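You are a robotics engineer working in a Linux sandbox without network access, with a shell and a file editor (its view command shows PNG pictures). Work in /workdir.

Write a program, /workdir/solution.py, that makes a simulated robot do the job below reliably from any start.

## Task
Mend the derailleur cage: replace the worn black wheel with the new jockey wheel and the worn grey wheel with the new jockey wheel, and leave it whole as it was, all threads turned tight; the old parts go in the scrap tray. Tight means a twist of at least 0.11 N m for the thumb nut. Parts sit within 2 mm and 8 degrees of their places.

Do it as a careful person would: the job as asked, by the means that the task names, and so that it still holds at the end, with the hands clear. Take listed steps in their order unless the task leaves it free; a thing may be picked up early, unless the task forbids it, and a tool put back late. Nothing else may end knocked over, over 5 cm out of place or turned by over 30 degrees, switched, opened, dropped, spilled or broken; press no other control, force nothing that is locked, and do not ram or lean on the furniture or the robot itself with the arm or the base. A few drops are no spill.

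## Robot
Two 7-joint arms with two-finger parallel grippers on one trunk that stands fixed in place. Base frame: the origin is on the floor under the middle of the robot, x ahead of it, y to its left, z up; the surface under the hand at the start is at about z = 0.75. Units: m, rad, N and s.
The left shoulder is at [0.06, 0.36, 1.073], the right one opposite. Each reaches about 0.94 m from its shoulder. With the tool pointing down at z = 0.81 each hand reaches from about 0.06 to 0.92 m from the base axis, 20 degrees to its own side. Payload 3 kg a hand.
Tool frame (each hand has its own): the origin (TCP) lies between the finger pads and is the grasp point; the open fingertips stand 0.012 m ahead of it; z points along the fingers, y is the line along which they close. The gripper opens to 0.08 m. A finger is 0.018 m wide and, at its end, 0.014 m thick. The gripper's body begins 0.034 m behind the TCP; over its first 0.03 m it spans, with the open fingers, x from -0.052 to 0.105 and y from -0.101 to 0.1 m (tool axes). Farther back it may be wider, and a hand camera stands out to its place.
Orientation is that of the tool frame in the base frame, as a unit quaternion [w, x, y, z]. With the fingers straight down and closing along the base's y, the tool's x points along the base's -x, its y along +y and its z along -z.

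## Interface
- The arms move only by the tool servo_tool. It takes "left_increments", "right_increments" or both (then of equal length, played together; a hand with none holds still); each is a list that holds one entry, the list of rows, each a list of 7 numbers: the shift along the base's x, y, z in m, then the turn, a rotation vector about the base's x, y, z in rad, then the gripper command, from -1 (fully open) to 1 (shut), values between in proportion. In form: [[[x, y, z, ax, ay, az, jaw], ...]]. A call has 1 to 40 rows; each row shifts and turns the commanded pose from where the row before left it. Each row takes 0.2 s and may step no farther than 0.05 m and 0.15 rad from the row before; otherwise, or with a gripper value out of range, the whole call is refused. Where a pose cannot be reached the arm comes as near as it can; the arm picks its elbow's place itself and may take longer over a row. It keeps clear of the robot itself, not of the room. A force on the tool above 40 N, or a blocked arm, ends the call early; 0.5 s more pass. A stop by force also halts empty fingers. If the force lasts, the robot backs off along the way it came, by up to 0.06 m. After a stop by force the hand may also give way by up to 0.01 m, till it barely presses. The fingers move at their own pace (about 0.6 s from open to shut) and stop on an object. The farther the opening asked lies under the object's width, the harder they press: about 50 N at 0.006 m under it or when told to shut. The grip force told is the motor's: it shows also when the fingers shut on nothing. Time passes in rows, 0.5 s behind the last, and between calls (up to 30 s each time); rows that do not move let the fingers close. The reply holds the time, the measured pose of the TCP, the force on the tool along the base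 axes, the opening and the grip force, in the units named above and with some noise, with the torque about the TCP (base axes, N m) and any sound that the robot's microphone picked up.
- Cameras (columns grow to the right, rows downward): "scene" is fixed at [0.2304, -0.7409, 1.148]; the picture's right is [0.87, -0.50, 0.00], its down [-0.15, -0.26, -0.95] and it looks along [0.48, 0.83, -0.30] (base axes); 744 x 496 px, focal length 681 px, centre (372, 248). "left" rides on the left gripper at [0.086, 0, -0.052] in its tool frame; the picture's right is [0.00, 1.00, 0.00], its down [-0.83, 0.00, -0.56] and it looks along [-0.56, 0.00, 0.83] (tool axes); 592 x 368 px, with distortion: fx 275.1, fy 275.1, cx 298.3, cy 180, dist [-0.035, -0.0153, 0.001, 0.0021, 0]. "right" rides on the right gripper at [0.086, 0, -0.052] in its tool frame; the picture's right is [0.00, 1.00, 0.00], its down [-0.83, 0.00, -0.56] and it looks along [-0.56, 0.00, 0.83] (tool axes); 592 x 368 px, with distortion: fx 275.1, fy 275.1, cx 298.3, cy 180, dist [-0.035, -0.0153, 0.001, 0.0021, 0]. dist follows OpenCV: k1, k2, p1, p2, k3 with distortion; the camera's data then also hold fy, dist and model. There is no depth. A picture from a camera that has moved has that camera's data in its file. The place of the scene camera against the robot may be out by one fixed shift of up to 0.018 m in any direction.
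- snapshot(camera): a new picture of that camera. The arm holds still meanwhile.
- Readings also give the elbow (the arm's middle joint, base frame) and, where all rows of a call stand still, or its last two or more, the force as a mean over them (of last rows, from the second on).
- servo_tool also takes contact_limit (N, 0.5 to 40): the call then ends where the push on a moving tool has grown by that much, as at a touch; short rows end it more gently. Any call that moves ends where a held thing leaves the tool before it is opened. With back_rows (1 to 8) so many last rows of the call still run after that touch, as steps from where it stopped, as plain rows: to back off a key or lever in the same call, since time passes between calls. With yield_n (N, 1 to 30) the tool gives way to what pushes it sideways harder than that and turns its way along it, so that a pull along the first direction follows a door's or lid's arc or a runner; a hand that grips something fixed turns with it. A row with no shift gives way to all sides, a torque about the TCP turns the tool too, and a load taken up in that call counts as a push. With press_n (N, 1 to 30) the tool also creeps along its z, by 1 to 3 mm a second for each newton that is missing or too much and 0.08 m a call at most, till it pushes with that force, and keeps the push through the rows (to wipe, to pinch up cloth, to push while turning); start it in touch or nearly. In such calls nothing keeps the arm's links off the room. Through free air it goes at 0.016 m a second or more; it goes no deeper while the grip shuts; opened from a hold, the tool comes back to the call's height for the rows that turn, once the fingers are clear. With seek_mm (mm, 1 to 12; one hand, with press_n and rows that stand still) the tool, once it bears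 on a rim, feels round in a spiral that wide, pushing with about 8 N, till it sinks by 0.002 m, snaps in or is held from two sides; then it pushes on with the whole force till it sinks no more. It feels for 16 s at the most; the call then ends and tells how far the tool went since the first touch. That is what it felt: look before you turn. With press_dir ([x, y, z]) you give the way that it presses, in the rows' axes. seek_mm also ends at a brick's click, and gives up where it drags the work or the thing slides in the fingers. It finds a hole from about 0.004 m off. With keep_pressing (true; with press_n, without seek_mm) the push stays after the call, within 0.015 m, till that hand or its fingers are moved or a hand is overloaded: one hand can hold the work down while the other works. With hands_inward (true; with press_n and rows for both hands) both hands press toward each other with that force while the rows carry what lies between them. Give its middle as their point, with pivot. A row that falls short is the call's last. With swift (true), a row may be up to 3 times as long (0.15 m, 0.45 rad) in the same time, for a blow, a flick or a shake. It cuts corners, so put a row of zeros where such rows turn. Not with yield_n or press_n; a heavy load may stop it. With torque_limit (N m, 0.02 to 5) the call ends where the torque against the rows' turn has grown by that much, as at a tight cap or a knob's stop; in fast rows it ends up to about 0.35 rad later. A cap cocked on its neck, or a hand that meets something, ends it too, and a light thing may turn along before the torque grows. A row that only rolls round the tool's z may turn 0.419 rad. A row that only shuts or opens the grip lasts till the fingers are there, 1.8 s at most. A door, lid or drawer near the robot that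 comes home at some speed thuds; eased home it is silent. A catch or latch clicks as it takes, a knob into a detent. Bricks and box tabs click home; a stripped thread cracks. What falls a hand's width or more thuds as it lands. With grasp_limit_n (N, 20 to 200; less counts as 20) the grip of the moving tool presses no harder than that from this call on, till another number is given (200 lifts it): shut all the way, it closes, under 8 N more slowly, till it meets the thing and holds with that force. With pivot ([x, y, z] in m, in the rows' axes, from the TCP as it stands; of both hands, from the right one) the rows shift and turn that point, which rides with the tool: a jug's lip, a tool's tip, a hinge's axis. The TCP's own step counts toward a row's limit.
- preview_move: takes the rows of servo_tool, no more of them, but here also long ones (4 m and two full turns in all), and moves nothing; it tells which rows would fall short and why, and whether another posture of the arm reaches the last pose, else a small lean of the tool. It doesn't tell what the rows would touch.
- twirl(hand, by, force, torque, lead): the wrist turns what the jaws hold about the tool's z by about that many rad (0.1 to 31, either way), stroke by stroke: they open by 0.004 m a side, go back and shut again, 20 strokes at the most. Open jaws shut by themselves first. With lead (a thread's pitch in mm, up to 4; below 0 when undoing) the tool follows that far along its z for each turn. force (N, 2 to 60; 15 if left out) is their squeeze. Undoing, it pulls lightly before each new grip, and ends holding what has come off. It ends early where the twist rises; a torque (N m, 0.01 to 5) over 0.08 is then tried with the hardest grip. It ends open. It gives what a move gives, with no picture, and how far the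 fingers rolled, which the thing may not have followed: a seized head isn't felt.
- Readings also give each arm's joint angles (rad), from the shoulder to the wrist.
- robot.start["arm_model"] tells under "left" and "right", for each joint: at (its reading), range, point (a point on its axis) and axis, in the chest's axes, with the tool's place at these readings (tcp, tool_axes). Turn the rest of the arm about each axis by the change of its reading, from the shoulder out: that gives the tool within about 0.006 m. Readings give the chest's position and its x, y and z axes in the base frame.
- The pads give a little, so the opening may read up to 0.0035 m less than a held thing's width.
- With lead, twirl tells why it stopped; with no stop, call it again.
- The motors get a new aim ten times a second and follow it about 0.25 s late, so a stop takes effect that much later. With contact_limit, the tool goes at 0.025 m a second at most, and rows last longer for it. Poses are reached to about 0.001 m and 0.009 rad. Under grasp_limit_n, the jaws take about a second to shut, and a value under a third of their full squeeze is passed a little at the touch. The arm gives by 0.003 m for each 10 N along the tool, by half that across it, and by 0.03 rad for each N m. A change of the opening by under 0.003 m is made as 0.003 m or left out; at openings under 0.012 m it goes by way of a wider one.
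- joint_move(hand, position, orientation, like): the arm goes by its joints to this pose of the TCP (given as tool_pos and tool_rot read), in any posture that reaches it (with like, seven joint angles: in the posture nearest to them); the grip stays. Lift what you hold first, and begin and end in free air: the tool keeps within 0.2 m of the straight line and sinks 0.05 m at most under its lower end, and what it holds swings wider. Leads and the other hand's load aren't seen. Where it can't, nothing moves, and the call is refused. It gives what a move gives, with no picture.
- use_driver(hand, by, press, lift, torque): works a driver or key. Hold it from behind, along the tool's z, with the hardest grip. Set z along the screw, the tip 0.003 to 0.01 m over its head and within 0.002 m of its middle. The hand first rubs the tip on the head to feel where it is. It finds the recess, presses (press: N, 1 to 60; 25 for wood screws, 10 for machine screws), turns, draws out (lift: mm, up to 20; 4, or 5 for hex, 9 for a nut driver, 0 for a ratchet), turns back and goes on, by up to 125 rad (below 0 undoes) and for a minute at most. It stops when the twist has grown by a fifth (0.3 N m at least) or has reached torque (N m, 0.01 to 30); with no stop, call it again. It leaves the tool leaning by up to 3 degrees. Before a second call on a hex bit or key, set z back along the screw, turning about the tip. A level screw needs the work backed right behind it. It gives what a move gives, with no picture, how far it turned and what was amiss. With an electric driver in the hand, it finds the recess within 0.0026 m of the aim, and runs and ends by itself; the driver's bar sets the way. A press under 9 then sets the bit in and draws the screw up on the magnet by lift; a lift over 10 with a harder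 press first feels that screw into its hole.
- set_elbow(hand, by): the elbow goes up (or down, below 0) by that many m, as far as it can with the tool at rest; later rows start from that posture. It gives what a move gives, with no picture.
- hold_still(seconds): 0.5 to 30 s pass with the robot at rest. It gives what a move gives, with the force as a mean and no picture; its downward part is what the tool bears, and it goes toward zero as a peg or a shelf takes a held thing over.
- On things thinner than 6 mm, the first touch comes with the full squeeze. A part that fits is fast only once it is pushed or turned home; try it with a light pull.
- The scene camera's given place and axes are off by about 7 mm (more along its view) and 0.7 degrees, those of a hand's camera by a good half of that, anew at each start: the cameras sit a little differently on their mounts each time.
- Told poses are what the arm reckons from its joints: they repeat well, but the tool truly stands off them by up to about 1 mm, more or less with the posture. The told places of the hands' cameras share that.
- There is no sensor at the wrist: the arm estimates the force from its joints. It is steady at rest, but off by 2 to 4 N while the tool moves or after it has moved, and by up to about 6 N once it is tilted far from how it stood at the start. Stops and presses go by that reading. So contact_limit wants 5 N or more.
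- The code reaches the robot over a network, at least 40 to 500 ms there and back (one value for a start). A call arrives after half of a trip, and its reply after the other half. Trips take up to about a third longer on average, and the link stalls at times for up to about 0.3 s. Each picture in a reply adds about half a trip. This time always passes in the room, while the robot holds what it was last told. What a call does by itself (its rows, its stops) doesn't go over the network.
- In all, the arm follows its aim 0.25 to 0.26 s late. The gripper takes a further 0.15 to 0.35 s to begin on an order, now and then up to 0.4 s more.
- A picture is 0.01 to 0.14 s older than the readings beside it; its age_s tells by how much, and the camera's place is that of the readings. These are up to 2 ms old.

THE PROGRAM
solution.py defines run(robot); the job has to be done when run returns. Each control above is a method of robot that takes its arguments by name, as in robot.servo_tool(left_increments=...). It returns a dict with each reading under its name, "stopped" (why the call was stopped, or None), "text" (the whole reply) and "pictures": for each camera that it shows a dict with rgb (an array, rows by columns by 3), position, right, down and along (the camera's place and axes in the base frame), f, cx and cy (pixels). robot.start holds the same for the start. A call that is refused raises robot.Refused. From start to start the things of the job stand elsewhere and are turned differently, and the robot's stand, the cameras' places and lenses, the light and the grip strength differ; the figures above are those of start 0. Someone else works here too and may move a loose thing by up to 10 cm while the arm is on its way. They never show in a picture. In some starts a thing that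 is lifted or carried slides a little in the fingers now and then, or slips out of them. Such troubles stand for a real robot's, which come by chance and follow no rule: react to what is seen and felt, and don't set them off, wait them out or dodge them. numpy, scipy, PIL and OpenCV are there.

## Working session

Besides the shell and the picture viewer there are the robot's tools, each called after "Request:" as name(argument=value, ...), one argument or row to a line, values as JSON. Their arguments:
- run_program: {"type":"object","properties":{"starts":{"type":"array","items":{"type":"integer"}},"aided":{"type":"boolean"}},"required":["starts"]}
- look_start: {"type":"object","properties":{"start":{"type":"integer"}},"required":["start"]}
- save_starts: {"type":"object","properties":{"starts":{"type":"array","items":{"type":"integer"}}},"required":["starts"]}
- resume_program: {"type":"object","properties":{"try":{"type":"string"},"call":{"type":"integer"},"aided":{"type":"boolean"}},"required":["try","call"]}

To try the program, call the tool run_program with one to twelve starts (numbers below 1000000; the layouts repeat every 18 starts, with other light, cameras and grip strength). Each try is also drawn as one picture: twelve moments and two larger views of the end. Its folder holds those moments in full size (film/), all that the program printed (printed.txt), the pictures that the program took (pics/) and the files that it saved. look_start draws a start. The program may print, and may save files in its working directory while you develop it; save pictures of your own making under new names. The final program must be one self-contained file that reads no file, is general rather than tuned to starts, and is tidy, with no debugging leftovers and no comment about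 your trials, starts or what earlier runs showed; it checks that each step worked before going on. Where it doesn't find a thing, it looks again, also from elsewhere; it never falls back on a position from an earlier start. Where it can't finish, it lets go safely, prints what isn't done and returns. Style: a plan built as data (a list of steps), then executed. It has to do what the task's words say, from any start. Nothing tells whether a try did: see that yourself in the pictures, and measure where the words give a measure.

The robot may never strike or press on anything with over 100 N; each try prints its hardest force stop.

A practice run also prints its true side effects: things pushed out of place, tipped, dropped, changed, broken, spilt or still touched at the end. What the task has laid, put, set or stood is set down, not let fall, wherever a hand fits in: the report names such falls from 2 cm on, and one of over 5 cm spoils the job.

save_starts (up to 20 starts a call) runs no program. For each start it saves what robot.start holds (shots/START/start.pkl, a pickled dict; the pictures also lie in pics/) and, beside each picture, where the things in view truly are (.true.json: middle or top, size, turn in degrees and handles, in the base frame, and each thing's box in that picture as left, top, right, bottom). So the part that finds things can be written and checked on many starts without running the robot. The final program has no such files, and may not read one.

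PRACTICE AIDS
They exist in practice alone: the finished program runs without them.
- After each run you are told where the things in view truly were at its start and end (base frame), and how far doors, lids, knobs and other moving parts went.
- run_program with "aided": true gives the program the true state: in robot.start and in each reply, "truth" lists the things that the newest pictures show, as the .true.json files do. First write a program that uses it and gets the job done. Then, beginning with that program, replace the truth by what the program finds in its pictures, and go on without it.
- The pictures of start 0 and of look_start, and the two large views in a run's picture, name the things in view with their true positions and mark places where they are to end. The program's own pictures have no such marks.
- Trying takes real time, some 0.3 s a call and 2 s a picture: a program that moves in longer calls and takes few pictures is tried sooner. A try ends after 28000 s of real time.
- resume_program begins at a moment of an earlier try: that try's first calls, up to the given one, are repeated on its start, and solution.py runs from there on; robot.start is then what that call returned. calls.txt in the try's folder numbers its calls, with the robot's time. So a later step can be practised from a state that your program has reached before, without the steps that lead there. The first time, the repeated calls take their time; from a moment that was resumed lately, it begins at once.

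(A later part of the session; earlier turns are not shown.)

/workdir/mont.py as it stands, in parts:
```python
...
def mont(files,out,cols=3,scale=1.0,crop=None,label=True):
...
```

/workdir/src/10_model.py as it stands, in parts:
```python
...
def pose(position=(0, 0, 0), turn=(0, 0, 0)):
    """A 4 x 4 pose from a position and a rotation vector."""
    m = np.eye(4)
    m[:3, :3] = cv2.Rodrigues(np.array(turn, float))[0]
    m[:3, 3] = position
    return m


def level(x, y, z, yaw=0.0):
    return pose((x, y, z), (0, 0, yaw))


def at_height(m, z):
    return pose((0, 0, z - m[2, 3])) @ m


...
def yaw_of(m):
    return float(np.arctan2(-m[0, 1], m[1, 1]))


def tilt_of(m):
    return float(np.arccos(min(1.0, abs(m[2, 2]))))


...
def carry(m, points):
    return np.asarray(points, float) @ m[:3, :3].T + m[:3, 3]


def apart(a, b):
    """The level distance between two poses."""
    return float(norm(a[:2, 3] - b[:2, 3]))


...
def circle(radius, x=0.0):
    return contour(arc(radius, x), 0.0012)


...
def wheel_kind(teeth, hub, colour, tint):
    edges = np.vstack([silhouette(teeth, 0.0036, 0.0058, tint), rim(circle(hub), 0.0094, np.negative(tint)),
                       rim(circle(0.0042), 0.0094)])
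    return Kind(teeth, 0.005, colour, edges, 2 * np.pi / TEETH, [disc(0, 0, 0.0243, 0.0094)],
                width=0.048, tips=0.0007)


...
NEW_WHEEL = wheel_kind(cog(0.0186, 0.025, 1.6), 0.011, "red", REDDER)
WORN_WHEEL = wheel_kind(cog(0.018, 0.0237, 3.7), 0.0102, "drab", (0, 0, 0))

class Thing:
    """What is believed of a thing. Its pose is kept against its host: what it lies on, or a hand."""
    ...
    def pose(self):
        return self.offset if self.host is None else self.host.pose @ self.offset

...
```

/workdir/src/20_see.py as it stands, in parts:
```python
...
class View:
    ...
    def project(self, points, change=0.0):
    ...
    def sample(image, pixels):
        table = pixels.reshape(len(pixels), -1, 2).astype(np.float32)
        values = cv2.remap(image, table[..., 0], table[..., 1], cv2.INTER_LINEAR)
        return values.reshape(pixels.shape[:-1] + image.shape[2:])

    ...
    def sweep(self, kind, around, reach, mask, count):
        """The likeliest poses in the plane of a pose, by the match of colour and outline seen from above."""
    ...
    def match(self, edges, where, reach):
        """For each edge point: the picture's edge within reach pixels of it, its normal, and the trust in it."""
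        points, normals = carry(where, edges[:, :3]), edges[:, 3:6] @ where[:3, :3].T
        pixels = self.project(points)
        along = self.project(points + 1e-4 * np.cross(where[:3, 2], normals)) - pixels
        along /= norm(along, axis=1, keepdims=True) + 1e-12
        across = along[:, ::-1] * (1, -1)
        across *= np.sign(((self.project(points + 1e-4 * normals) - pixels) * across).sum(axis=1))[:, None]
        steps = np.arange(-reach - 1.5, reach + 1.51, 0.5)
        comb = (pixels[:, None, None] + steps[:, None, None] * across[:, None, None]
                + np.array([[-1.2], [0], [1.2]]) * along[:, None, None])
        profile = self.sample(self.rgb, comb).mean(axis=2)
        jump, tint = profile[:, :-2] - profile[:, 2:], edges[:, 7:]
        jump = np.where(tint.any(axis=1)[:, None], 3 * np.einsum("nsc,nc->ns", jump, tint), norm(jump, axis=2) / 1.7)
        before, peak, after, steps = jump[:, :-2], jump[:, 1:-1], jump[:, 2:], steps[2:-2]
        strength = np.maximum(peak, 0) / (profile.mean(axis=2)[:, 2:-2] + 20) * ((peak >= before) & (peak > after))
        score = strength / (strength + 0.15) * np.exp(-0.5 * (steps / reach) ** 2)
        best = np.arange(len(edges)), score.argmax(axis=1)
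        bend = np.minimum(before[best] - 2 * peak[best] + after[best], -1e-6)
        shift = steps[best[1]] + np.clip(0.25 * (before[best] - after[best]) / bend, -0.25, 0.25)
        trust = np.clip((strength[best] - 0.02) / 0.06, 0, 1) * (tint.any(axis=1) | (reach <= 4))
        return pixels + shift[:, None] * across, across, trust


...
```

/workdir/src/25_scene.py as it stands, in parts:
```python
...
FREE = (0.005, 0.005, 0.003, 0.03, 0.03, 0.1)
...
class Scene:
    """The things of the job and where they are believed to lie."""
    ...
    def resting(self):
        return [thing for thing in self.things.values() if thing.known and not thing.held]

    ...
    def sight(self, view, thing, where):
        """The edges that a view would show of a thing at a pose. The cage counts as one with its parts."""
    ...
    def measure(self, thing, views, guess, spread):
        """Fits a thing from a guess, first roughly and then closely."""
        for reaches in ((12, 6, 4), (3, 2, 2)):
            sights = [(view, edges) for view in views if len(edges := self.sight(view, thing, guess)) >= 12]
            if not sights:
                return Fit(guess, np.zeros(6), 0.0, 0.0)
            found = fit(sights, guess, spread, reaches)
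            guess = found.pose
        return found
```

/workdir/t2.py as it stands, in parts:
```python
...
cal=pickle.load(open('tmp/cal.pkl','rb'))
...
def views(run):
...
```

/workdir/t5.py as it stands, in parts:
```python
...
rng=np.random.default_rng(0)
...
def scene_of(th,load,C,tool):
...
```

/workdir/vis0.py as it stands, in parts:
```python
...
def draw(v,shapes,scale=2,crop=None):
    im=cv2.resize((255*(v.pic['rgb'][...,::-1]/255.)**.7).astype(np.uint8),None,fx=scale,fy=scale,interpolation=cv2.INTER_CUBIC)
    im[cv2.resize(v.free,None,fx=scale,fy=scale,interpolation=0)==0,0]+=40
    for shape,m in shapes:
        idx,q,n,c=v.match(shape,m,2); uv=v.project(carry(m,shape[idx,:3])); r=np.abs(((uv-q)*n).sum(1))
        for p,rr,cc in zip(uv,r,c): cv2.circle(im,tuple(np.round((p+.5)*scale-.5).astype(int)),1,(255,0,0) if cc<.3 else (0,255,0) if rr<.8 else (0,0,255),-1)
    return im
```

View /workdir/tmp/m.png

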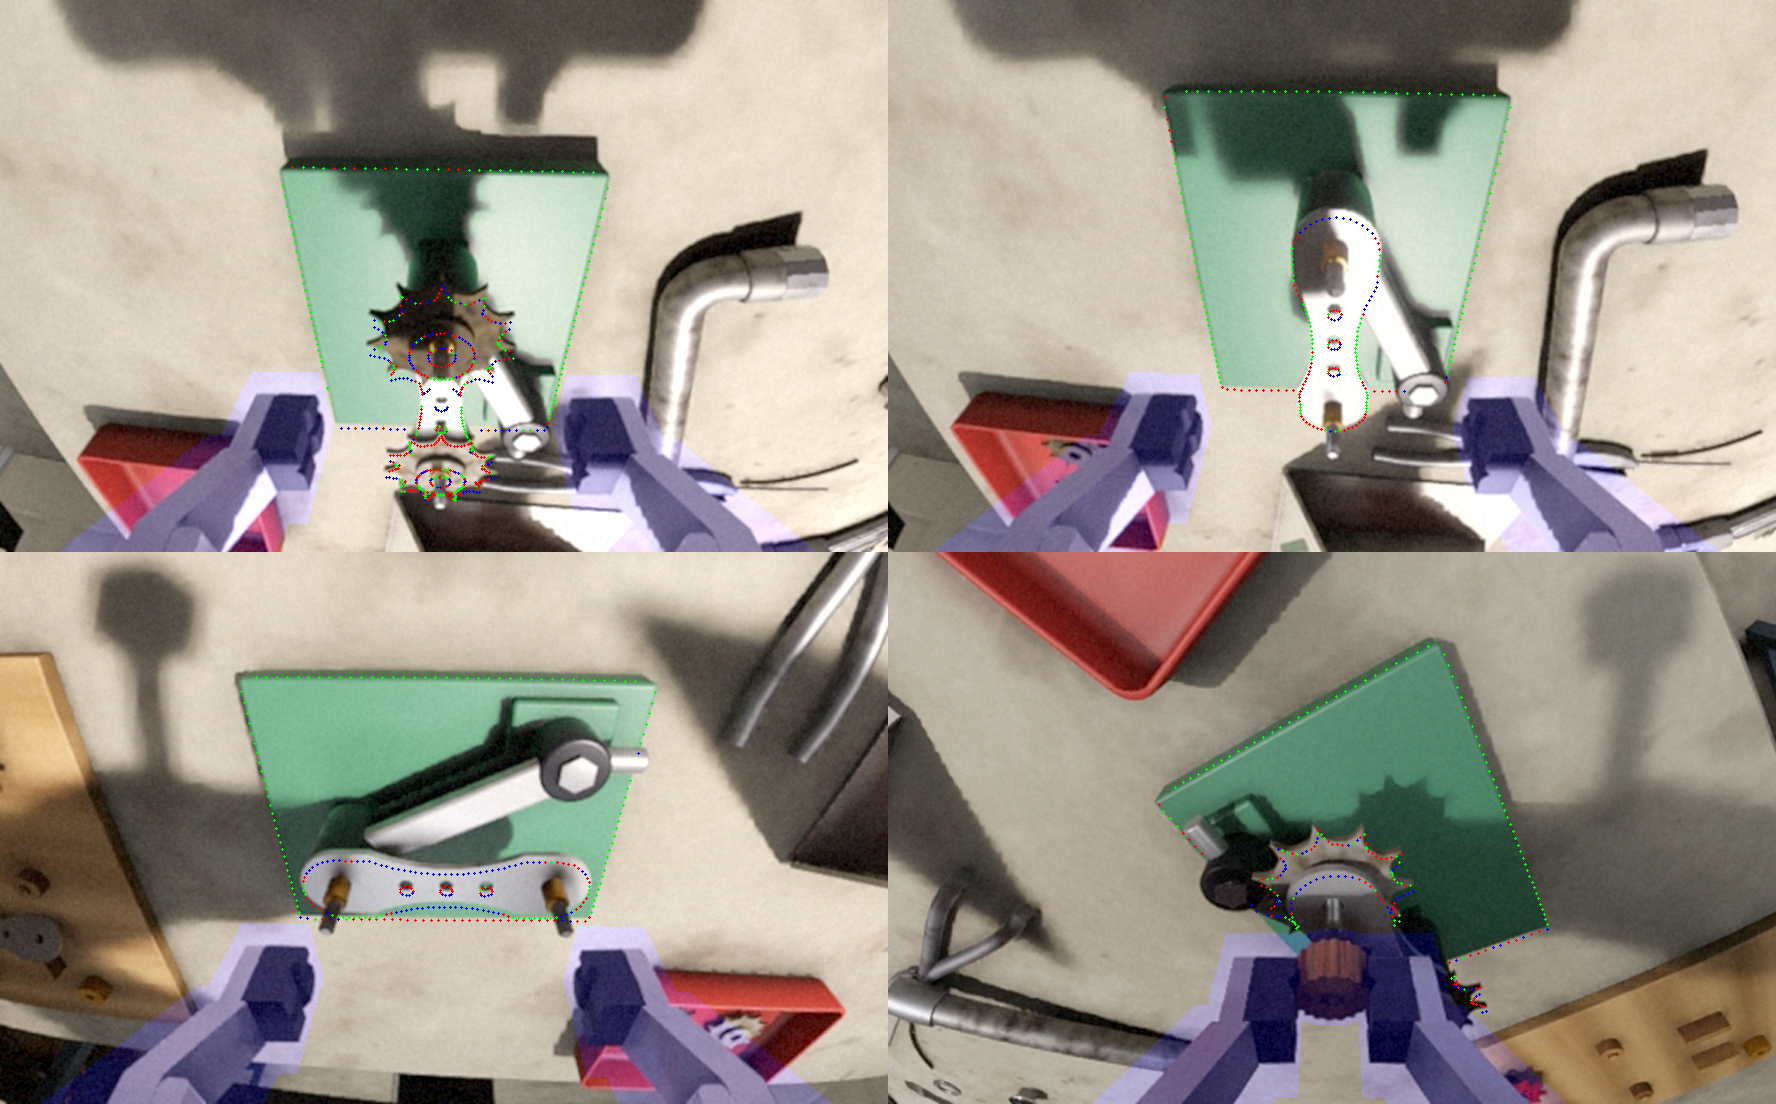

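```bash
cd /workdir; python - <<'E'
p='src/20_see.py'; s=open(p).read()
old=s[s.index('        jump, tint = profile[:, :-2]'):s.index('        score = strength /')]
new='''        rough, tint = reach > 4, edges[:, 7:]
        shades = np.log(profile + 6) if rough else profile
        jump = shades[:, :-2] - shades[:, 2:]
        jump = np.where(tint.any(axis=1)[:, None] | rough, 3 * np.einsum("nsc,nc->ns", jump, tint), norm(jump, axis=2) / 1.7)
        before, peak, after, steps = jump[:, :-2], jump[:, 1:-1], jump[:, 2:], steps[2:-2]
        light = 3.0 if rough else profile.mean(axis=2)[:, 2:-2] + 20
        strength = np.maximum(peak, 0) / light * ((peak >= before) & (peak > after))
'''
s=s.replace(old,new).replace(''' * (tint.any(axis=1) | (reach <= 4))''','')
open(p,'w').write(s)
E
python t5.py 005_start0 005_start4 005_start10 | awk '{print $1,$2,$7,$8,$9,$10,$11}' | paste - - 
```

```text
005_start0 4 0.83/141/447 [-0.3 -0.1] -0.0007 	005_start0 11 0.71/82/289 [0. 0.2] 0.0022 
005_start0 15 0.73/126/411 [-0.7 -0.1] 0.0028 	005_start0 16 0.85/102/387 [-0. -0.2] 0.0023 
005_start0 19 0.67/39/201 [-0.2 -0.4] 0.0035 	005_start0 20 0.72/62/259 [-0.1 -0.2] 0.0025 
005_start0 24 0.67/149/562 [-0.4 0.2] 0.0031 	005_start0 25 0.53/106/562 [ 0.4 -1.3] -0.0005
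005_start0 32 0.70/97/425 [0.1 0.4] -0.0012 	005_start0 33 0.77/93/376 [0.2 0.2] 0.0009 
005_start0 36 0.92/43/209 [-0. 0.1] 0.0003 	005_start0 40 0.79/48/267 [-0.2 0.3] -0.0001 
005_start0 41 0.95/45/202 [0. 0.2] 0.0017 	005_start0 42 0.82/54/268 [-0. 0.5] -0.0008 
005_start0 43 0.96/79/222 [-0.1 0.2] 0.002 	005_start0 44 0.77/93/284 [ 0.1 -0.1] 0.0003
005_start0 45 0.97/84/229 [-0.1 0.2] 0.0007 	005_start0 46 0.94/96/282 [-0.1 -0.1] -0.0005 
005_start4 4 0.81/104/390 [0.2 0.2] -0.0018 	005_start4 11 0.77/71/224 [0.2 0.6] -0.0018 
005_start4 15 0.76/130/394 [ 0.2 -0.3] -0.0027	005_start4 16 0.85/104/388 [ 0.2 -0.1] -0.0003
005_start4 19 0.70/39/195 [ 0. -0.3] 0.0003	005_start4 20 0.68/56/244 [0.2 0.1] 0.0006 
005_start4 24 0.73/162/565 [0.2 0.1] -0.0003 	005_start4 25 0.73/185/576 [0.1 0.4] -0.001 
005_start4 32 0.80/115/427 [0.2 0.7] 0.0011 	005_start4 33 0.82/99/365 [0.1 0.2] 0.0003 
005_start4 40 0.82/48/266 [0.1 0.7] 0.0018 	005_start4 41 0.90/38/197 [0.3 0.3] -0.0008 
005_start4 42 0.87/65/268 [0.1 0.1] 0.0005 	005_start4 43 0.83/78/221 [-0.2 -0.1] 0.0007 
005_start4 44 0.83/96/282 [0.1 0.1] 0.0002 	005_start4 45 0.95/81/225 [0. 0.1] 0.0001 
005_start4 46 0.95/95/281 [0. 0.1] -0.0003 	005_start10 4 0.76/119/429 [0.1 0.3] -0.0015 
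005_start10 11 0.80/92/243 [-0.1 0.5] 0.0022 	005_start10 15 0.79/129/407 [-0.7 0.1] 0.0034 
005_start10 16 0.78/89/390 [0.2 0.1] -0.0 	005_start10 19 0.72/40/199 [0.2 0. ] 0.0003
005_start10 20 0.72/54/248 [-0.1 0.2] 0.001 	005_start10 24 0.75/168/566 [-0.2 -0.2] 0.001 
005_start10 25 0.72/170/575 [-0.1 0.3] -0.0001 	005_start10 32 0.70/86/427 [-0.2 0.7] 0.0013 
005_start10 33 0.73/72/370 [0.1 0.3] 0.0002 	005_start10 36 0.93/38/204 [0.1 0.4] 0.0 
005_start10 40 0.82/45/266 [0. 0.5] 0.0019 	005_start10 41 0.97/45/193 [-0. 0.5] 0.0004 
005_start10 42 0.86/57/268 [0. 0.3] -0.0001 	005_start10 43 0.76/74/221 [-0. 0.3] 0.0006 
005_start10 44 0.83/97/284 [0.2 0.1] -0.0006 	005_start10 45 0.96/82/227 [-0. 0.] -0.001 
005_start10 46 0.97/96/281 [0.1 0.2] 0.0002 	
```

```bash
cd /workdir; sed -i 's/for reaches in ((12, 6, 4), (3, 2, 2)):/for reaches in ((12, 6), (4, 3, 2, 2)):/' src/25_scene.py; cat > t6.py <<'E'
from t5 import *
R={}
for run in sys.argv[1:]:
    C=cal['005_start'+run.split('start')[1]][1]
    for i,v,th,load in views(run):
        if load is not None or v.tool[2,3]<.8 or i in(17,26,34,25,33,43,44): continue
        sc=scene_of(th,load,C,v.tool)
        for kn,K in(('nut',NUT),('plate',PLATE),('new',NEW_WHEEL),('worn',WORN_WHEEL)):
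            same=[t for t in sc.resting() if t.kind is K]
            sc2=Scene([t for t in sc.resting() if t.kind is not K]+[Thing('x',K,None,level(0,0,0))])
            t0=time.time(); out=''
            for z in(.007,.063):
                for g in v.sweep(K,level(*v.tool[:2,3],TABLE+z),.16,v.clear,4):
                    F=sc2.measure(sc2['x'],[v],g,FREE)
                    d=min([norm(F.pose[:3,3]-t.pose[:3,3]) for t in same]+[1])
                    n=len(sc2.sight(v,sc2['x'],F.pose))
                    if F.agreement>.4: out+=f" {'T' if d<.008 else 'X'}{F.agreement:.2f}/{F.firmness:.0f}/{n}"+(f'({d*1e3:.1f})' if d<.05 else '')
                    R.setdefault((kn,d<.008),[]).append((round(F.agreement,2),round(F.firmness),n,run[4:],i,round(d*1e3)))
            if run==sys.argv[1]: print(run,i,kn,len([t for t in same if apart(t.pose,v.tool)<.1]),f'{time.time()-t0:.1f}s',out)
for k in sorted(R): print(k,len(R[k]),sorted(R[k])[-14:] if not k[1] else sorted(R[k])[:14])
E
time python t6.py 005_start0 005_start4 005_start10
```

```text
005_start0 6 nut 1 0.4s  T0.93/26/80(0.9) X0.63/17/80 X0.54/15/80(8.1) X0.53/11/78 X0.41/7/43
005_start0 6 plate 0 1.1s  X0.47/14/90
005_start0 6 new 0 0.4s 
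005_start0 6 worn 0 1.0s 
005_start0 13 nut 2 0.3s  T0.90/24/80(1.6) T0.83/22/80(0.8) X0.58/15/79 T0.64/19/59(7.5)
005_start0 13 plate 0 0.9s 
005_start0 13 new 0 0.4s 
005_start0 13 worn 0 1.0s 
005_start0 14 nut 2 0.5s  T1.00/29/59(2.5) T0.95/27/59(2.1) T0.61/17/59(6.2) X0.42/8/81 X0.65/23/80
005_start0 14 plate 0 0.9s 
005_start0 14 new 0 0.5s  X0.49/33/135(8.5) X0.48/19/111(14.6) T0.84/32/78(6.8) X0.44/25/138 X0.51/15/69
005_start0 14 worn 0 1.0s 
005_start0 15 nut 0 0.3s  X0.69/13/59 X0.47/13/69 X0.56/17/81 X0.47/13/80 X0.52/20/81
005_start0 15 plate 1 0.9s  T0.85/34/147(0.7) X0.50/16/110
005_start0 15 new 0 0.5s  X0.82/8/13
005_start0 15 worn 2 1.0s  X0.60/3/22 T0.45/41/158(4.3)
005_start0 16 nut 0 0.3s  X0.42/10/59 X0.41/7/59 X0.42/14/80
005_start0 16 plate 1 0.9s  T0.90/32/147(0.4)
005_start0 16 new 0 0.6s 
005_start0 16 worn 2 1.2s  X0.65/4/82(42.7) T0.46/45/169(1.6) X0.48/18/92
005_start0 23 nut 2 0.3s  T0.97/28/80(1.0) X0.64/9/39 X0.49/14/63(9.7) X0.50/18/80
005_start0 23 plate 1 0.9s  X0.40/11/79(15.9)
005_start0 23 new 0 0.5s 
005_start0 23 worn 0 0.8s  X0.60/5/31
005_start0 24 nut 0 0.2s  X0.47/12/56 X0.55/18/80 X0.72/21/80 X0.43/14/81
005_start0 24 plate 0 0.8s  X0.46/14/147 X0.44/20/150
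005_start0 24 new 0 0.5s  X0.67/3/16
005_start0 24 worn 2 0.9s  X0.64/3/0 T0.73/70/199(1.8) T0.77/74/198(6.5)
005_start0 31 nut 0 0.3s  X0.47/13/80 X0.52/18/81 X0.59/23/79 X0.51/14/81 X0.65/26/81
005_start0 31 plate 0 0.8s 
005_start0 31 new 0 0.5s 
005_start0 31 worn 1 0.9s  T0.80/78/202(3.2) X0.42/31/172(33.0)
005_start0 32 nut 0 0.2s  X0.41/9/59 X0.41/10/59 X0.57/21/80 X0.67/16/58 X0.68/21/80
005_start0 32 plate 0 0.8s  X0.52/15/149 X0.56/17/114
005_start0 32 new 0 0.5s  X0.41/14/86
005_start0 32 worn 1 1.0s  X0.48/4/0 X0.44/3/20 T0.77/73/198(6.6)
005_start0 39 nut 0 0.3s  X0.51/15/81 X0.54/16/80 X0.41/9/56 X0.54/21/81 X0.47/15/80 X0.53/18/80 X0.41/13/80
005_start0 39 plate 0 0.9s 
005_start0 39 new 0 0.5s 
005_start0 39 worn 2 1.0s  T0.92/90/202(3.7) T0.85/81/202(4.3)
005_start0 40 nut 0 0.3s  X0.58/19/81 X0.62/15/52 X0.59/22/80 X0.61/14/60
005_start0 40 plate 0 0.9s  X0.55/16/148 X0.57/14/150
005_start0 40 new 0 0.6s  X0.42/16/93
005_start0 40 worn 0 1.0s  X0.46/4/0
005_start0 41 nut 0 0.3s  X0.52/17/68 X0.46/9/49 X0.62/23/81 X0.51/17/80
005_start0 41 plate 0 1.0s  X0.63/9/41 X0.96/27/133
005_start0 41 new 0 0.6s 
005_start0 41 worn 0 1.0s  T0.71/64/186(7.3) X0.71/5/0
005_start0 42 nut 0 0.3s  X0.54/11/59 X0.56/9/45 X0.54/21/81 X0.44/17/81
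005_start0 42 plate 0 1.1s  X0.51/14/142 X0.79/24/150
005_start0 42 new 0 0.5s 
005_start0 42 worn 0 1.0s  X0.41/2/76
005_start0 45 nut 0 0.3s  X0.50/11/64 X0.46/12/78 X0.41/11/80 X0.61/23/80 X0.41/14/81
005_start0 45 plate 0 0.9s  X0.61/14/143 X0.55/23/127
005_start0 45 new 0 0.6s 
005_start0 45 worn 0 0.9s  X0.47/6/40 X0.41/38/198 X0.53/21/91
005_start0 46 nut 0 0.3s  X1.00/3/5 X0.61/24/79 X0.63/25/81 X0.42/16/80
005_start0 46 plate 0 0.8s  X0.52/19/150
005_start0 46 new 0 0.5s  X0.41/14/79
005_start0 46 worn 0 0.9s  X0.57/3/12
('new', np.False_) 283 [(0.43, 9, 42, 'start4', 23, 20), (0.44, 25, 138, 'start0', 14, 68), (0.44, 26, 158, 'start4', 14, 10), (0.45, 9, 63, 'start10', 23, 18), (0.48, 19, 111, 'start0', 14, 15), (0.49, 33, 135, 'start0', 14, 9), (0.5, 19, 101, 'start4', 14, 65), (0.51, 15, 69, 'start0', 14, 66), (0.6, 57, 208, 'start4', 15, 13), (0.67, 3, 16, 'start0', 24, 230), (0.73, 15, 38, 'start10', 16, 371), (0.75, 4, 12, 'start4', 15, 178), (0.82, 8, 13, 'start0', 15, 182), (0.87, 11, 27, 'start4', 24, 254)]
('new', np.True_) 4 [(0.28, 24, 208, 'start10', 23, 3), (0.33, 17, 131, 'start0', 23, 7), (0.51, 13, 91, 'start4', 14, 8), (0.84, 32, 78, 'start0', 14, 7)]
('nut', np.False_) 333 [(0.68, 21, 81, 'start10', 41, 341), (0.69, 13, 59, 'start0', 15, 90), (0.71, 18, 66, 'start10', 15, 153), (0.71, 27, 81, 'start10', 39, 349), (0.72, 21, 80, 'start0', 24, 286), (0.74, 15, 51, 'start10', 45, 398), (0.78, 19, 60, 'start10', 32, 326), (0.81, 19, 79, 'start10', 24, 244), (0.88, 21, 53, 'start10', 6, 97), (0.89, 7, 19, 'start10', 31, 325), (0.89, 19, 49, 'start4', 6, 97), (1.0, 2, 0, 'start10', 46, 328), (1.0, 2, 2, 'start4', 46, 251), (1.0, 3, 5, 'start0', 46, 321)]
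('nut', np.True_) 27 [(0.34, 8, 59, 'start4', 23, 5), (0.53, 12, 59, 'start10', 6, 6), (0.56, 15, 80, 'start4', 14, 6), (0.56, 16, 59, 'start4', 13, 7), (0.59, 14, 59, 'start4', 6, 7), (0.59, 16, 59, 'start10', 14, 7), (0.59, 17, 81, 'start10', 14, 8), (0.61, 17, 59, 'start0', 14, 6), (0.64, 19, 59, 'start0', 13, 7), (0.83, 22, 80, 'start0', 13, 1), (0.86, 23, 80, 'start10', 13, 1), (0.86, 23, 80, 'start4', 14, 1), (0.86, 23, 81, 'start4', 6, 0), (0.86, 24, 81, 'start10', 13, 2)]
('plate', np.False_) 354 [(0.63, 9, 41, 'start0', 41, 452), (0.64, 16, 144, 'start4', 45, 235), (0.65, 17, 115, 'start4', 32, 232), (0.65, 17, 142, 'start10', 45, 295), (0.66, 18, 124, 'start4', 14, 25), (0.67, 1, 108, 'start4', 14, 74), (0.73, 18, 150, 'start10', 46, 296), (0.76, 24, 148, 'start10', 42, 291), (0.79, 24, 150, 'start0', 42, 280), (0.8, 27, 150, 'start4', 42, 232), (0.87, 20, 128, 'start4', 41, 233), (0.93, 36, 150, 'start4', 40, 232), (0.95, 38, 150, 'start10', 40, 292), (0.96, 27, 133, 'start0', 41, 281)]
('plate', np.True_) 6 [(0.81, 38, 150, 'start4', 15, 0), (0.85, 34, 147, 'start0', 15, 1), (0.88, 37, 148, 'start10', 15, 1), (0.9, 32, 147, 'start0', 16, 0), (0.93, 34, 147, 'start4', 16, 1), (0.97, 38, 147, 'start10', 16, 1)]
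('worn', np.False_) 329 [(0.61, 56, 202, 'start10', 41, 13), (0.63, 4, 18, 'start10', 41, 173), (0.64, 3, 0, 'start0', 24, 59), (0.65, 4, 82, 'start0', 16, 43), (0.69, 3, 3, 'start10', 24, 62), (0.69, 4, 9, 'start10', 32, 59), (0.71, 5, 0, 'start0', 41, 242), (0.72, 3, 3, 'start4', 15, 57), (0.72, 4, 27, 'start4', 23, 177), (0.74, 66, 185, 'start10', 42, 8), (0.77, 3, 20, 'start4', 24, 58), (0.77, 69, 179, 'start10', 40, 10), (0.77, 70, 180, 'start10', 32, 10), (0.8, 4, 24, 'start10', 23, 202)]
('worn', np.True_) 31 [(0.29, 21, 181, 'start4', 15, 8), (0.45, 41, 158, 'start0', 15, 4), (0.45, 43, 168, 'start4', 16, 2), (0.46, 45, 169, 'start0', 16, 2), (0.47, 45, 169, 'start10', 16, 2), (0.49, 44, 155, 'start10', 15, 4), (0.51, 47, 153, 'start4', 15, 4), (0.7, 63, 184, 'start4', 41, 7), (0.71, 64, 186, 'start0', 41, 7), (0.73, 70, 199, 'start0', 24, 2), (0.74, 68, 200, 'start10', 31, 7), (0.74, 70, 200, 'start10', 32, 6), (0.76, 72, 193, 'start10', 41, 7), (0.76, 74, 197, 'start10', 24, 5)]
real	2m0.857s
user	1m53.019s
sys	0m3.505s
```

```bash
cd /workdir; cat > t7.py <<'E'
from t5 import *
ims=[]
for run,i,name in (('005_start4',25,'worn black'),('005_start4',33,'worn grey'),('005_start10',25,'worn black'),('005_start10',39,'worn grey'),('005_start0',31,'worn black'),('005_start10',34,'worn grey')):
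    C=cal[run][1]
    for k,v,th,load in views(run):
        if k!=i: continue
        sc=scene_of(th,load,C,v.tool); t=[t for t in sc.resting() if t.name.startswith(name)][0]
        g=v.sweep(t.kind,t.pose,.004,v.clear,1)[0]
        F=sc.measure(t,[v],g,FLAT); F2=sc.measure(t,[v],g,FREE); print(F.agreement,F2.agreement,(F2.pose-F.pose)[:3,3],tilt_of(F2.pose))
        a=np.arange(-300,300)*1e-4; u,w=np.meshgrid(a,a)
        im=v.sample(v.picture['rgb'][...,::-1].copy(),v.project(carry(F.pose,np.stack([u,w,u*0+.0058],-1))))
        im=(255*(im/255.)**.6).astype(np.uint8)
        for p in t.kind.edges:
            if p[6]<=0: cv2.circle(im,(int(p[0]*1e4+300),int(p[1]*1e4+300)),2,(0,0,255),-1)
        ims.append(im)
mont(ims,'tmp/m.png',3)
E
python t7.py
```

```text
0.6907216494845361 0.7319587628865979 [0.0005 0.0014 0.0016] 0.003024646662739195
0.751269035532995 0.8020304568527918 [0.0006 0.0014 0.0017] 0.00365160548064604
0.6649746192893401 0.7309644670050761 [0.0001 0.0017 0.0018] 0.003238005349248663
0.9405940594059405 0.9504950495049505 [-0.0006  0.      0.0016] 0.014703426693948111
0.8564356435643564 0.8168316831683168 [-0.0007  0.      0.0013] 0.00524716936571335
0.6138613861386139 0.6732673267326733 [0.0001 0.0016 0.0011] 0.0022947385217918434
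```

View /workdir/tmp/m.png

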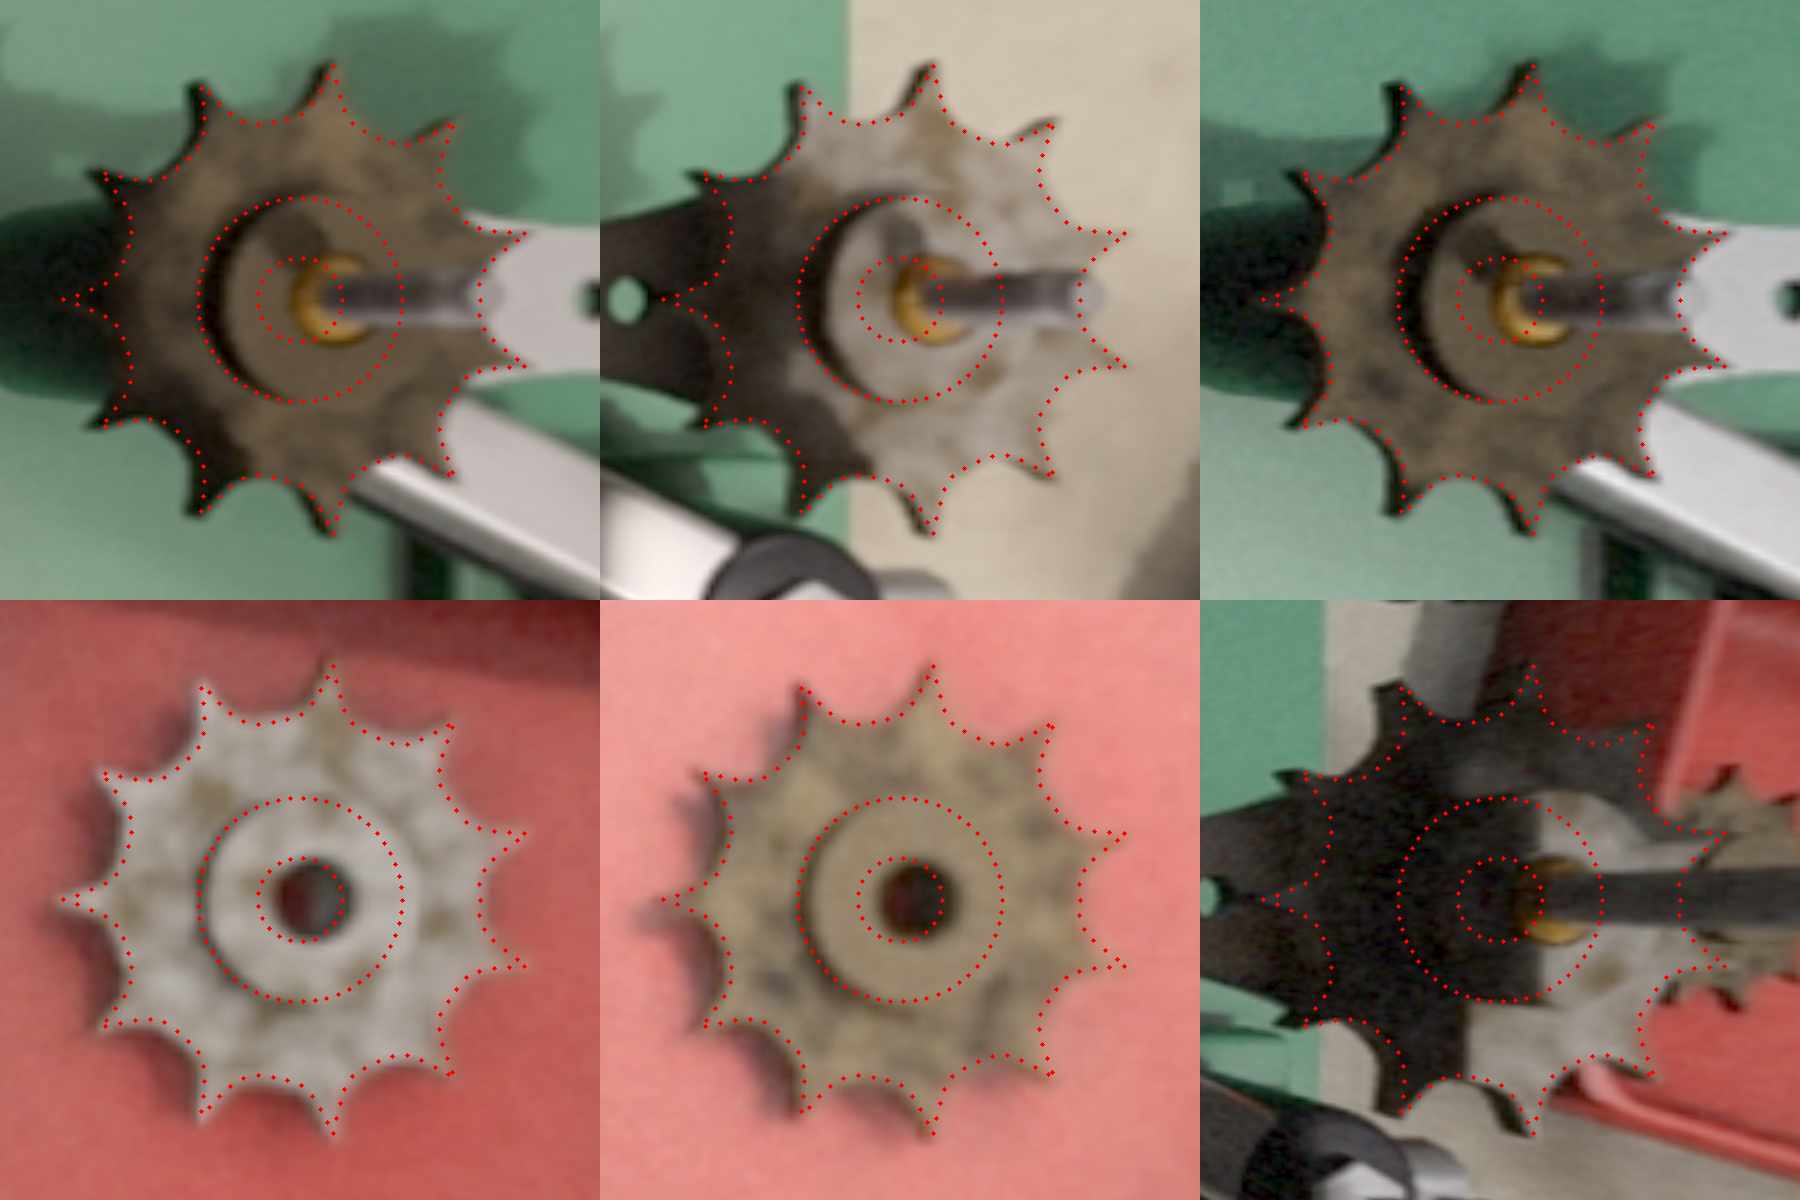

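```bash
cd /workdir; cat > t8.py <<'E'
from t5 import *
cases=[]
for run in('005_start0','005_start4','005_start10'):
    C=cal[run][1]
    for k,v,th,load in views(run):
        if k in(24,25,31,32,33,39):
            sc=scene_of(th,load,C,v.tool)
            for t in sc.resting():
                if t.kind is WORN_WHEEL and apart(t.pose,v.tool)<.05:
                    if t.pose[2,3]<.78: t.offset=at_height(t.pose,.754)
                    cases.append((sc,t,v,sc.measure(t,[v],v.sweep(t.kind,t.pose,.004,v.clear,1)[0],FLAT).pose))
print(len(cases))
for root,tip,sh,hub in((.018,.0237,3.7,.0102),(.0182,.0242,3.7,.0102),(.0183,.0244,3.7,.0102),(.0182,.0244,3.3,.0102),(.0183,.0246,4,.0102),(.0184,.0244,3.7,.0102),(.0183,.0244,3.7,.0098),(.0183,.0244,3.7,.0105),(.0183,.024,3.2,.0102)):
    K=wheel_kind(cog(root,tip,sh),hub,'drab',(0,0,0)); a=[];dz=[]
    for sc,t,v,g in cases:
        t.kind=K; a.append(sc.measure(t,[v],g,FLAT).agreement); dz.append(sc.measure(t,[v],g,FREE).pose[2,3]-g[2,3])
    print(root,tip,sh,hub,np.mean(a).round(3),np.min(a).round(2),(np.mean(dz)*1e3).round(2),(np.std(dz)*1e3).round(2))
E
python t8.py
```

```text
21
0.018 0.0237 3.7 0.0102 0.749 0.59 1.6 0.55
0.0182 0.0242 3.7 0.0102 0.792 0.66 0.46 0.56
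0.0183 0.0244 3.7 0.0102 0.789 0.65 -0.04 0.56
0.0182 0.0244 3.3 0.0102 0.787 0.65 -0.19 0.52
0.0183 0.0246 4 0.0102 0.789 0.66 0.12 0.55
0.0184 0.0244 3.7 0.0102 0.799 0.63 -0.43 0.62
0.0183 0.0244 3.7 0.0098 0.75 0.63 0.32 0.69
0.0183 0.0244 3.7 0.0105 0.786 0.69 -0.18 0.7
0.0183 0.024 3.2 0.0102 0.789 0.63 -0.21 0.63
```

```bash
cd /workdir; sed -i 's/cog(0.018, 0.0237, 3.7)/cog(0.0183, 0.0244, 3.7)/' src/10_model.py; cat > t9.py <<'E'
from t5 import *
HELD=(.003,.0005,.002,.02,.15,.05)
ims=[]
for run in sys.argv[1:]:
    C=cal['005_start'+run.split('start')[1]][1]
    for i,v,th,load in views(run):
        if load is None or (run[:3]=='005' and i not in(4,5,11,19,20,21,28,29,37,38)): continue
        sc=scene_of(th,load,C,v.tool); T=load.pose
        out=f'{run} {i} {load.name[:9]} tilt{load.tilt} inhand {np.round((inv(v.tool)@T)[:3,3]*1e3,1)}'
        for k in range(3):
            g=T if k==0 else T@pose((0,0,rng.normal(0,.001)),np.array([-np.sin(yaw_of(v.tool)-yaw_of(T)),np.cos(yaw_of(v.tool)-yaw_of(T)),0])*rng.normal(0,.1))
            if k: g=pose(v.tool[:3,0]*rng.normal(0,.003))@g
            F=max((sc.measure(load,[v],c,HELD) for c in [g]+v.sweep(load.kind,g,.008,v.past_fingers,2)),key=lambda F:F.agreement)
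            out+=f' | {F.agreement:.2f}/{F.firmness:.0f} {np.round(v.tool[:3,:3].T@(F.pose-T)[:3,3]*1e3,1)} {tilt_of(F.pose):.2f}'
            if k==0 and i in(4,11,20,29,37,21): ims.append(draw(v,[(sc.sight(v,load,F.pose),F.pose)],3)[300:1104,500:1300])
        print(out)
mont(ims,'tmp/m.png',6,.45)
E
python t9.py 005_start0 005_start4 005_start10
```

```text
005_start0 4 thumb nut tilt0 inhand [-0.9 -0.2 14. ] | 0.90/10 [1.2 0.1 0.7] 0.03 | 0.90/10 [1.3 0.1 0.6] 0.03 | 0.90/10 [1.2 0.1 0.7] 0.03
005_start0 5 thumb nut tilt0 inhand [-0.4  0.9 14.3] | 0.89/11 [ 0.7 -0.9 -0.1] 0.02 | 0.98/11 [ 2.1 -0.9 -1. ] 0.03 | 0.89/12 [ 0.6 -0.9 -0. ] 0.02
005_start0 11 thumb nut tilt0 inhand [-0.9  0.3 14.5] | 0.95/11 [ 1.2 -0.5 -0.2] 0.03 | 0.96/12 [ 0.5 -0.7  0.2] 0.02 | 0.96/11 [ 1.  -0.6 -0. ] 0.03
005_start0 19 cage plat tilt0 inhand [0.1 0.2 9.3] | 0.68/25 [ 0.9 -0.3 -1.1] 0.01 | 0.43/11 [-3.   0.1  2.3] 0.08 | 0.46/16 [ 1.8  0.1 -2.4] 0.05
005_start0 20 cage plat tilt0 inhand [-0.8  0.1  8.6] | 0.88/31 [-0.5  0.   0.1] 0.00 | 0.65/21 [ 1.4  0.1 -0.9] 0.00 | 0.70/22 [ 1.2  0.1 -0.7] 0.01
005_start0 21 cage plat tilt0 inhand [-0.4  0.1  8.7] | 0.79/29 [ 1.5 -0.2 -0.7] 0.00 | 0.78/28 [ 1.5 -0.2 -0.6] 0.00 | 0.80/29 [ 1.5 -0.2 -0.7] 0.00
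005_start0 28 worn blac tilt1 inhand [ 0.2  0.1 12.6] | 0.69/59 [-0.4 -0.   0.1] 0.03 | 0.69/60 [-0.8 -0.   0.3] 0.03 | 0.46/37 [-0.2  1.2 -1.8] 0.08
005_start0 29 worn blac tilt1 inhand [-0.9 -0.3 11.6] | 0.74/65 [ 1.  -0.6  0.8] 0.03 | 0.74/62 [ 1.3 -0.6  0.6] 0.03 | 0.47/41 [ 5.6 -0.5  0.6] 0.20
005_start0 37 worn grey tilt0 inhand [-1.1  0.2 12. ] | 0.84/74 [ 0.6 -0.5  0.6] 0.00 | 0.46/36 [ 2.3 -0.  -2.6] 0.15 | 0.83/74 [ 0.6 -0.5  0.6] 0.00
005_start0 38 worn grey tilt0 inhand [-1.  -0.2 12.3] | 0.78/65 [0.7 0.1 0.4] 0.01 | 0.79/67 [0.7 0.1 0.4] 0.01 | 0.78/65 [0.7 0.1 0.4] 0.01
005_start4 4 thumb nut tilt0 inhand [-2.3 -0.1 12.7] | 0.86/9 [ 1.1 -0.   0.5] 0.02 | 0.59/9 [10.1  0.8  1.1] 0.11 | 0.86/10 [ 1.1 -0.   0.5] 0.02
005_start4 5 thumb nut tilt0 inhand [-1.1  0.2 13. ] | 0.80/11 [ 0.5 -0.2 -0.2] 0.00 | 0.82/11 [ 0.8 -0.2 -0.3] 0.00 | 0.78/10 [-0.  -0.3  0.1] 0.01
005_start4 11 thumb nut tilt0 inhand [-0.8  0.2 12.7] | 0.86/11 [ 1.  -0.2  0. ] 0.00 | 0.88/11 [ 1.1 -0.3 -0. ] 0.00 | 0.86/11 [ 0.8 -0.2  0.2] 0.00
005_start4 19 cage plat tilt0 inhand [0.8 0.5 9.5] | 0.78/30 [ 1.2 -0.2 -1.6] 0.00 | 0.30/10 [ 0.3  0.1 -0.9] 0.14 | 0.90/32 [-0.9 -0.3 -0.4] 0.00
005_start4 20 cage plat tilt0 inhand [0.8 0.7 9.6] | 0.70/23 [ 0.7 -0.4 -1.2] 0.00 | 0.45/12 [ 0.2 -1.5  0.5] 0.05 | 0.66/21 [ 0.3 -0.5 -1. ] 0.02
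005_start4 21 cage plat tilt0 inhand [1.1 0.8 9.4] | 0.89/31 [-1.  -0.6 -0.3] 0.00 | 0.32/10 [-3.4  0.2  1.2] 0.13 | 0.45/16 [ 1.5 -0.1  1. ] 0.05
005_start4 28 worn blac tilt0 inhand [-0.1 -0.2 11.6] | 0.70/61 [-0.6  0.2  0.4] 0.00 | 0.70/60 [-0.6  0.2  0.3] 0.00 | 0.70/60 [-0.6  0.2  0.4] 0.00
005_start4 29 worn blac tilt0 inhand [-2.1  0.4 11.7] | 0.77/66 [ 1.5 -1.   0.1] 0.01 | 0.74/63 [ 3.3 -1.  -0.6] 0.02 | 0.74/63 [ 2.6 -1.  -0.2] 0.02
005_start4 37 worn grey tilt0 inhand [-1.3  0.1 11.7] | 0.78/65 [ 1.7 -0.2 -0.3] 0.01 | 0.77/68 [ 1.5 -0.2 -0.2] 0.01 | 0.78/68 [ 1.8 -0.1 -0.4] 0.01
005_start4 38 worn grey tilt1 inhand [-1.   1.  11.9] | 0.77/65 [ 1.6 -0.9 -0.6] 0.02 | 0.77/64 [ 1.4 -0.9 -0.4] 0.02 | 0.79/67 [ 1.9 -0.8 -0.7] 0.02
005_start10 4 thumb nut tilt0 inhand [-0.2 -0.1 13.8] | 0.89/12 [0.1 0.2 0.8] 0.00 | 0.87/11 [0.4 0.2 0.6] 0.01 | 0.91/13 [-0.1  0.2  0.9] 0.01
005_start10 5 thumb nut tilt0 inhand [-0.8 -0.4 13.8] | 0.91/11 [ 0.5  0.4 -0.6] 0.01 | 0.89/11 [ 0.3  0.3 -0.4] 0.01 | 0.91/12 [ 0.3  0.3 -0.5] 0.01
005_start10 11 thumb nut tilt0 inhand [ 0.1  0.  14.7] | 1.00/11 [ 0.2  0.3 -0.5] 0.02 | 1.00/11 [ 0.3  0.3 -0.5] 0.02 | 1.00/11 [ 0.6  0.3 -0.7] 0.02
005_start10 19 cage plat tilt0 inhand [0.7 0.6 8.9] | 0.85/31 [ 1.9 -0.1 -1.8] 0.00 | 0.40/15 [1.4 0.3 1.4] 0.09 | 0.95/34 [-0.3 -0.2 -0.6] 0.00
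005_start10 20 cage plat tilt0 inhand [0.9 0.6 8.5] | 0.92/32 [-0.4 -0.5 -0.4] 0.00 | 0.75/25 [ 1.5 -0.4 -1.4] 0.00 | 0.78/23 [ 1.2 -0.4 -1.3] 0.01
005_start10 21 cage plat tilt0 inhand [ 0.5 -0.2  8.3] | 0.69/21 [ 1.4  0.3 -1.1] 0.01 | 0.83/25 [ 0.1  0.3 -0.3] 0.01 | 0.81/24 [ 0.1  0.3 -0.4] 0.01
005_start10 28 worn blac tilt0 inhand [-1.   0.5 12.1] | 0.71/60 [ 0.6 -0.  -0.7] 0.00 | 0.72/61 [ 0.6 -0.  -0.7] 0.00 | 0.39/31 [0.6 1.1 0.9] 0.08
005_start10 29 worn blac tilt0 inhand [-0.8 -0.7 11.6] | 0.80/69 [ 0.8  0.4 -0.2] 0.01 | 0.77/65 [ 0.7  0.3 -0.1] 0.01 | 0.77/66 [ 0.8  0.3 -0.2] 0.01
005_start10 37 worn grey tilt0 inhand [-1.1 -0.  11.5] | 0.80/71 [ 0.   0.1 -0. ] 0.00 | 0.80/68 [ 0.   0.1 -0. ] 0.00 | 0.79/69 [ 0.1  0.1 -0.1] 0.00
005_start10 38 worn grey tilt0 inhand [-1.4 -0.2 11.9] | 0.80/71 [0.5 0.1 0.1] 0.01 | 0.79/69 [0.6 0.1 0. ] 0.01 | 0.37/30 [ 0.1  0.2 -1.4] 0.11
```

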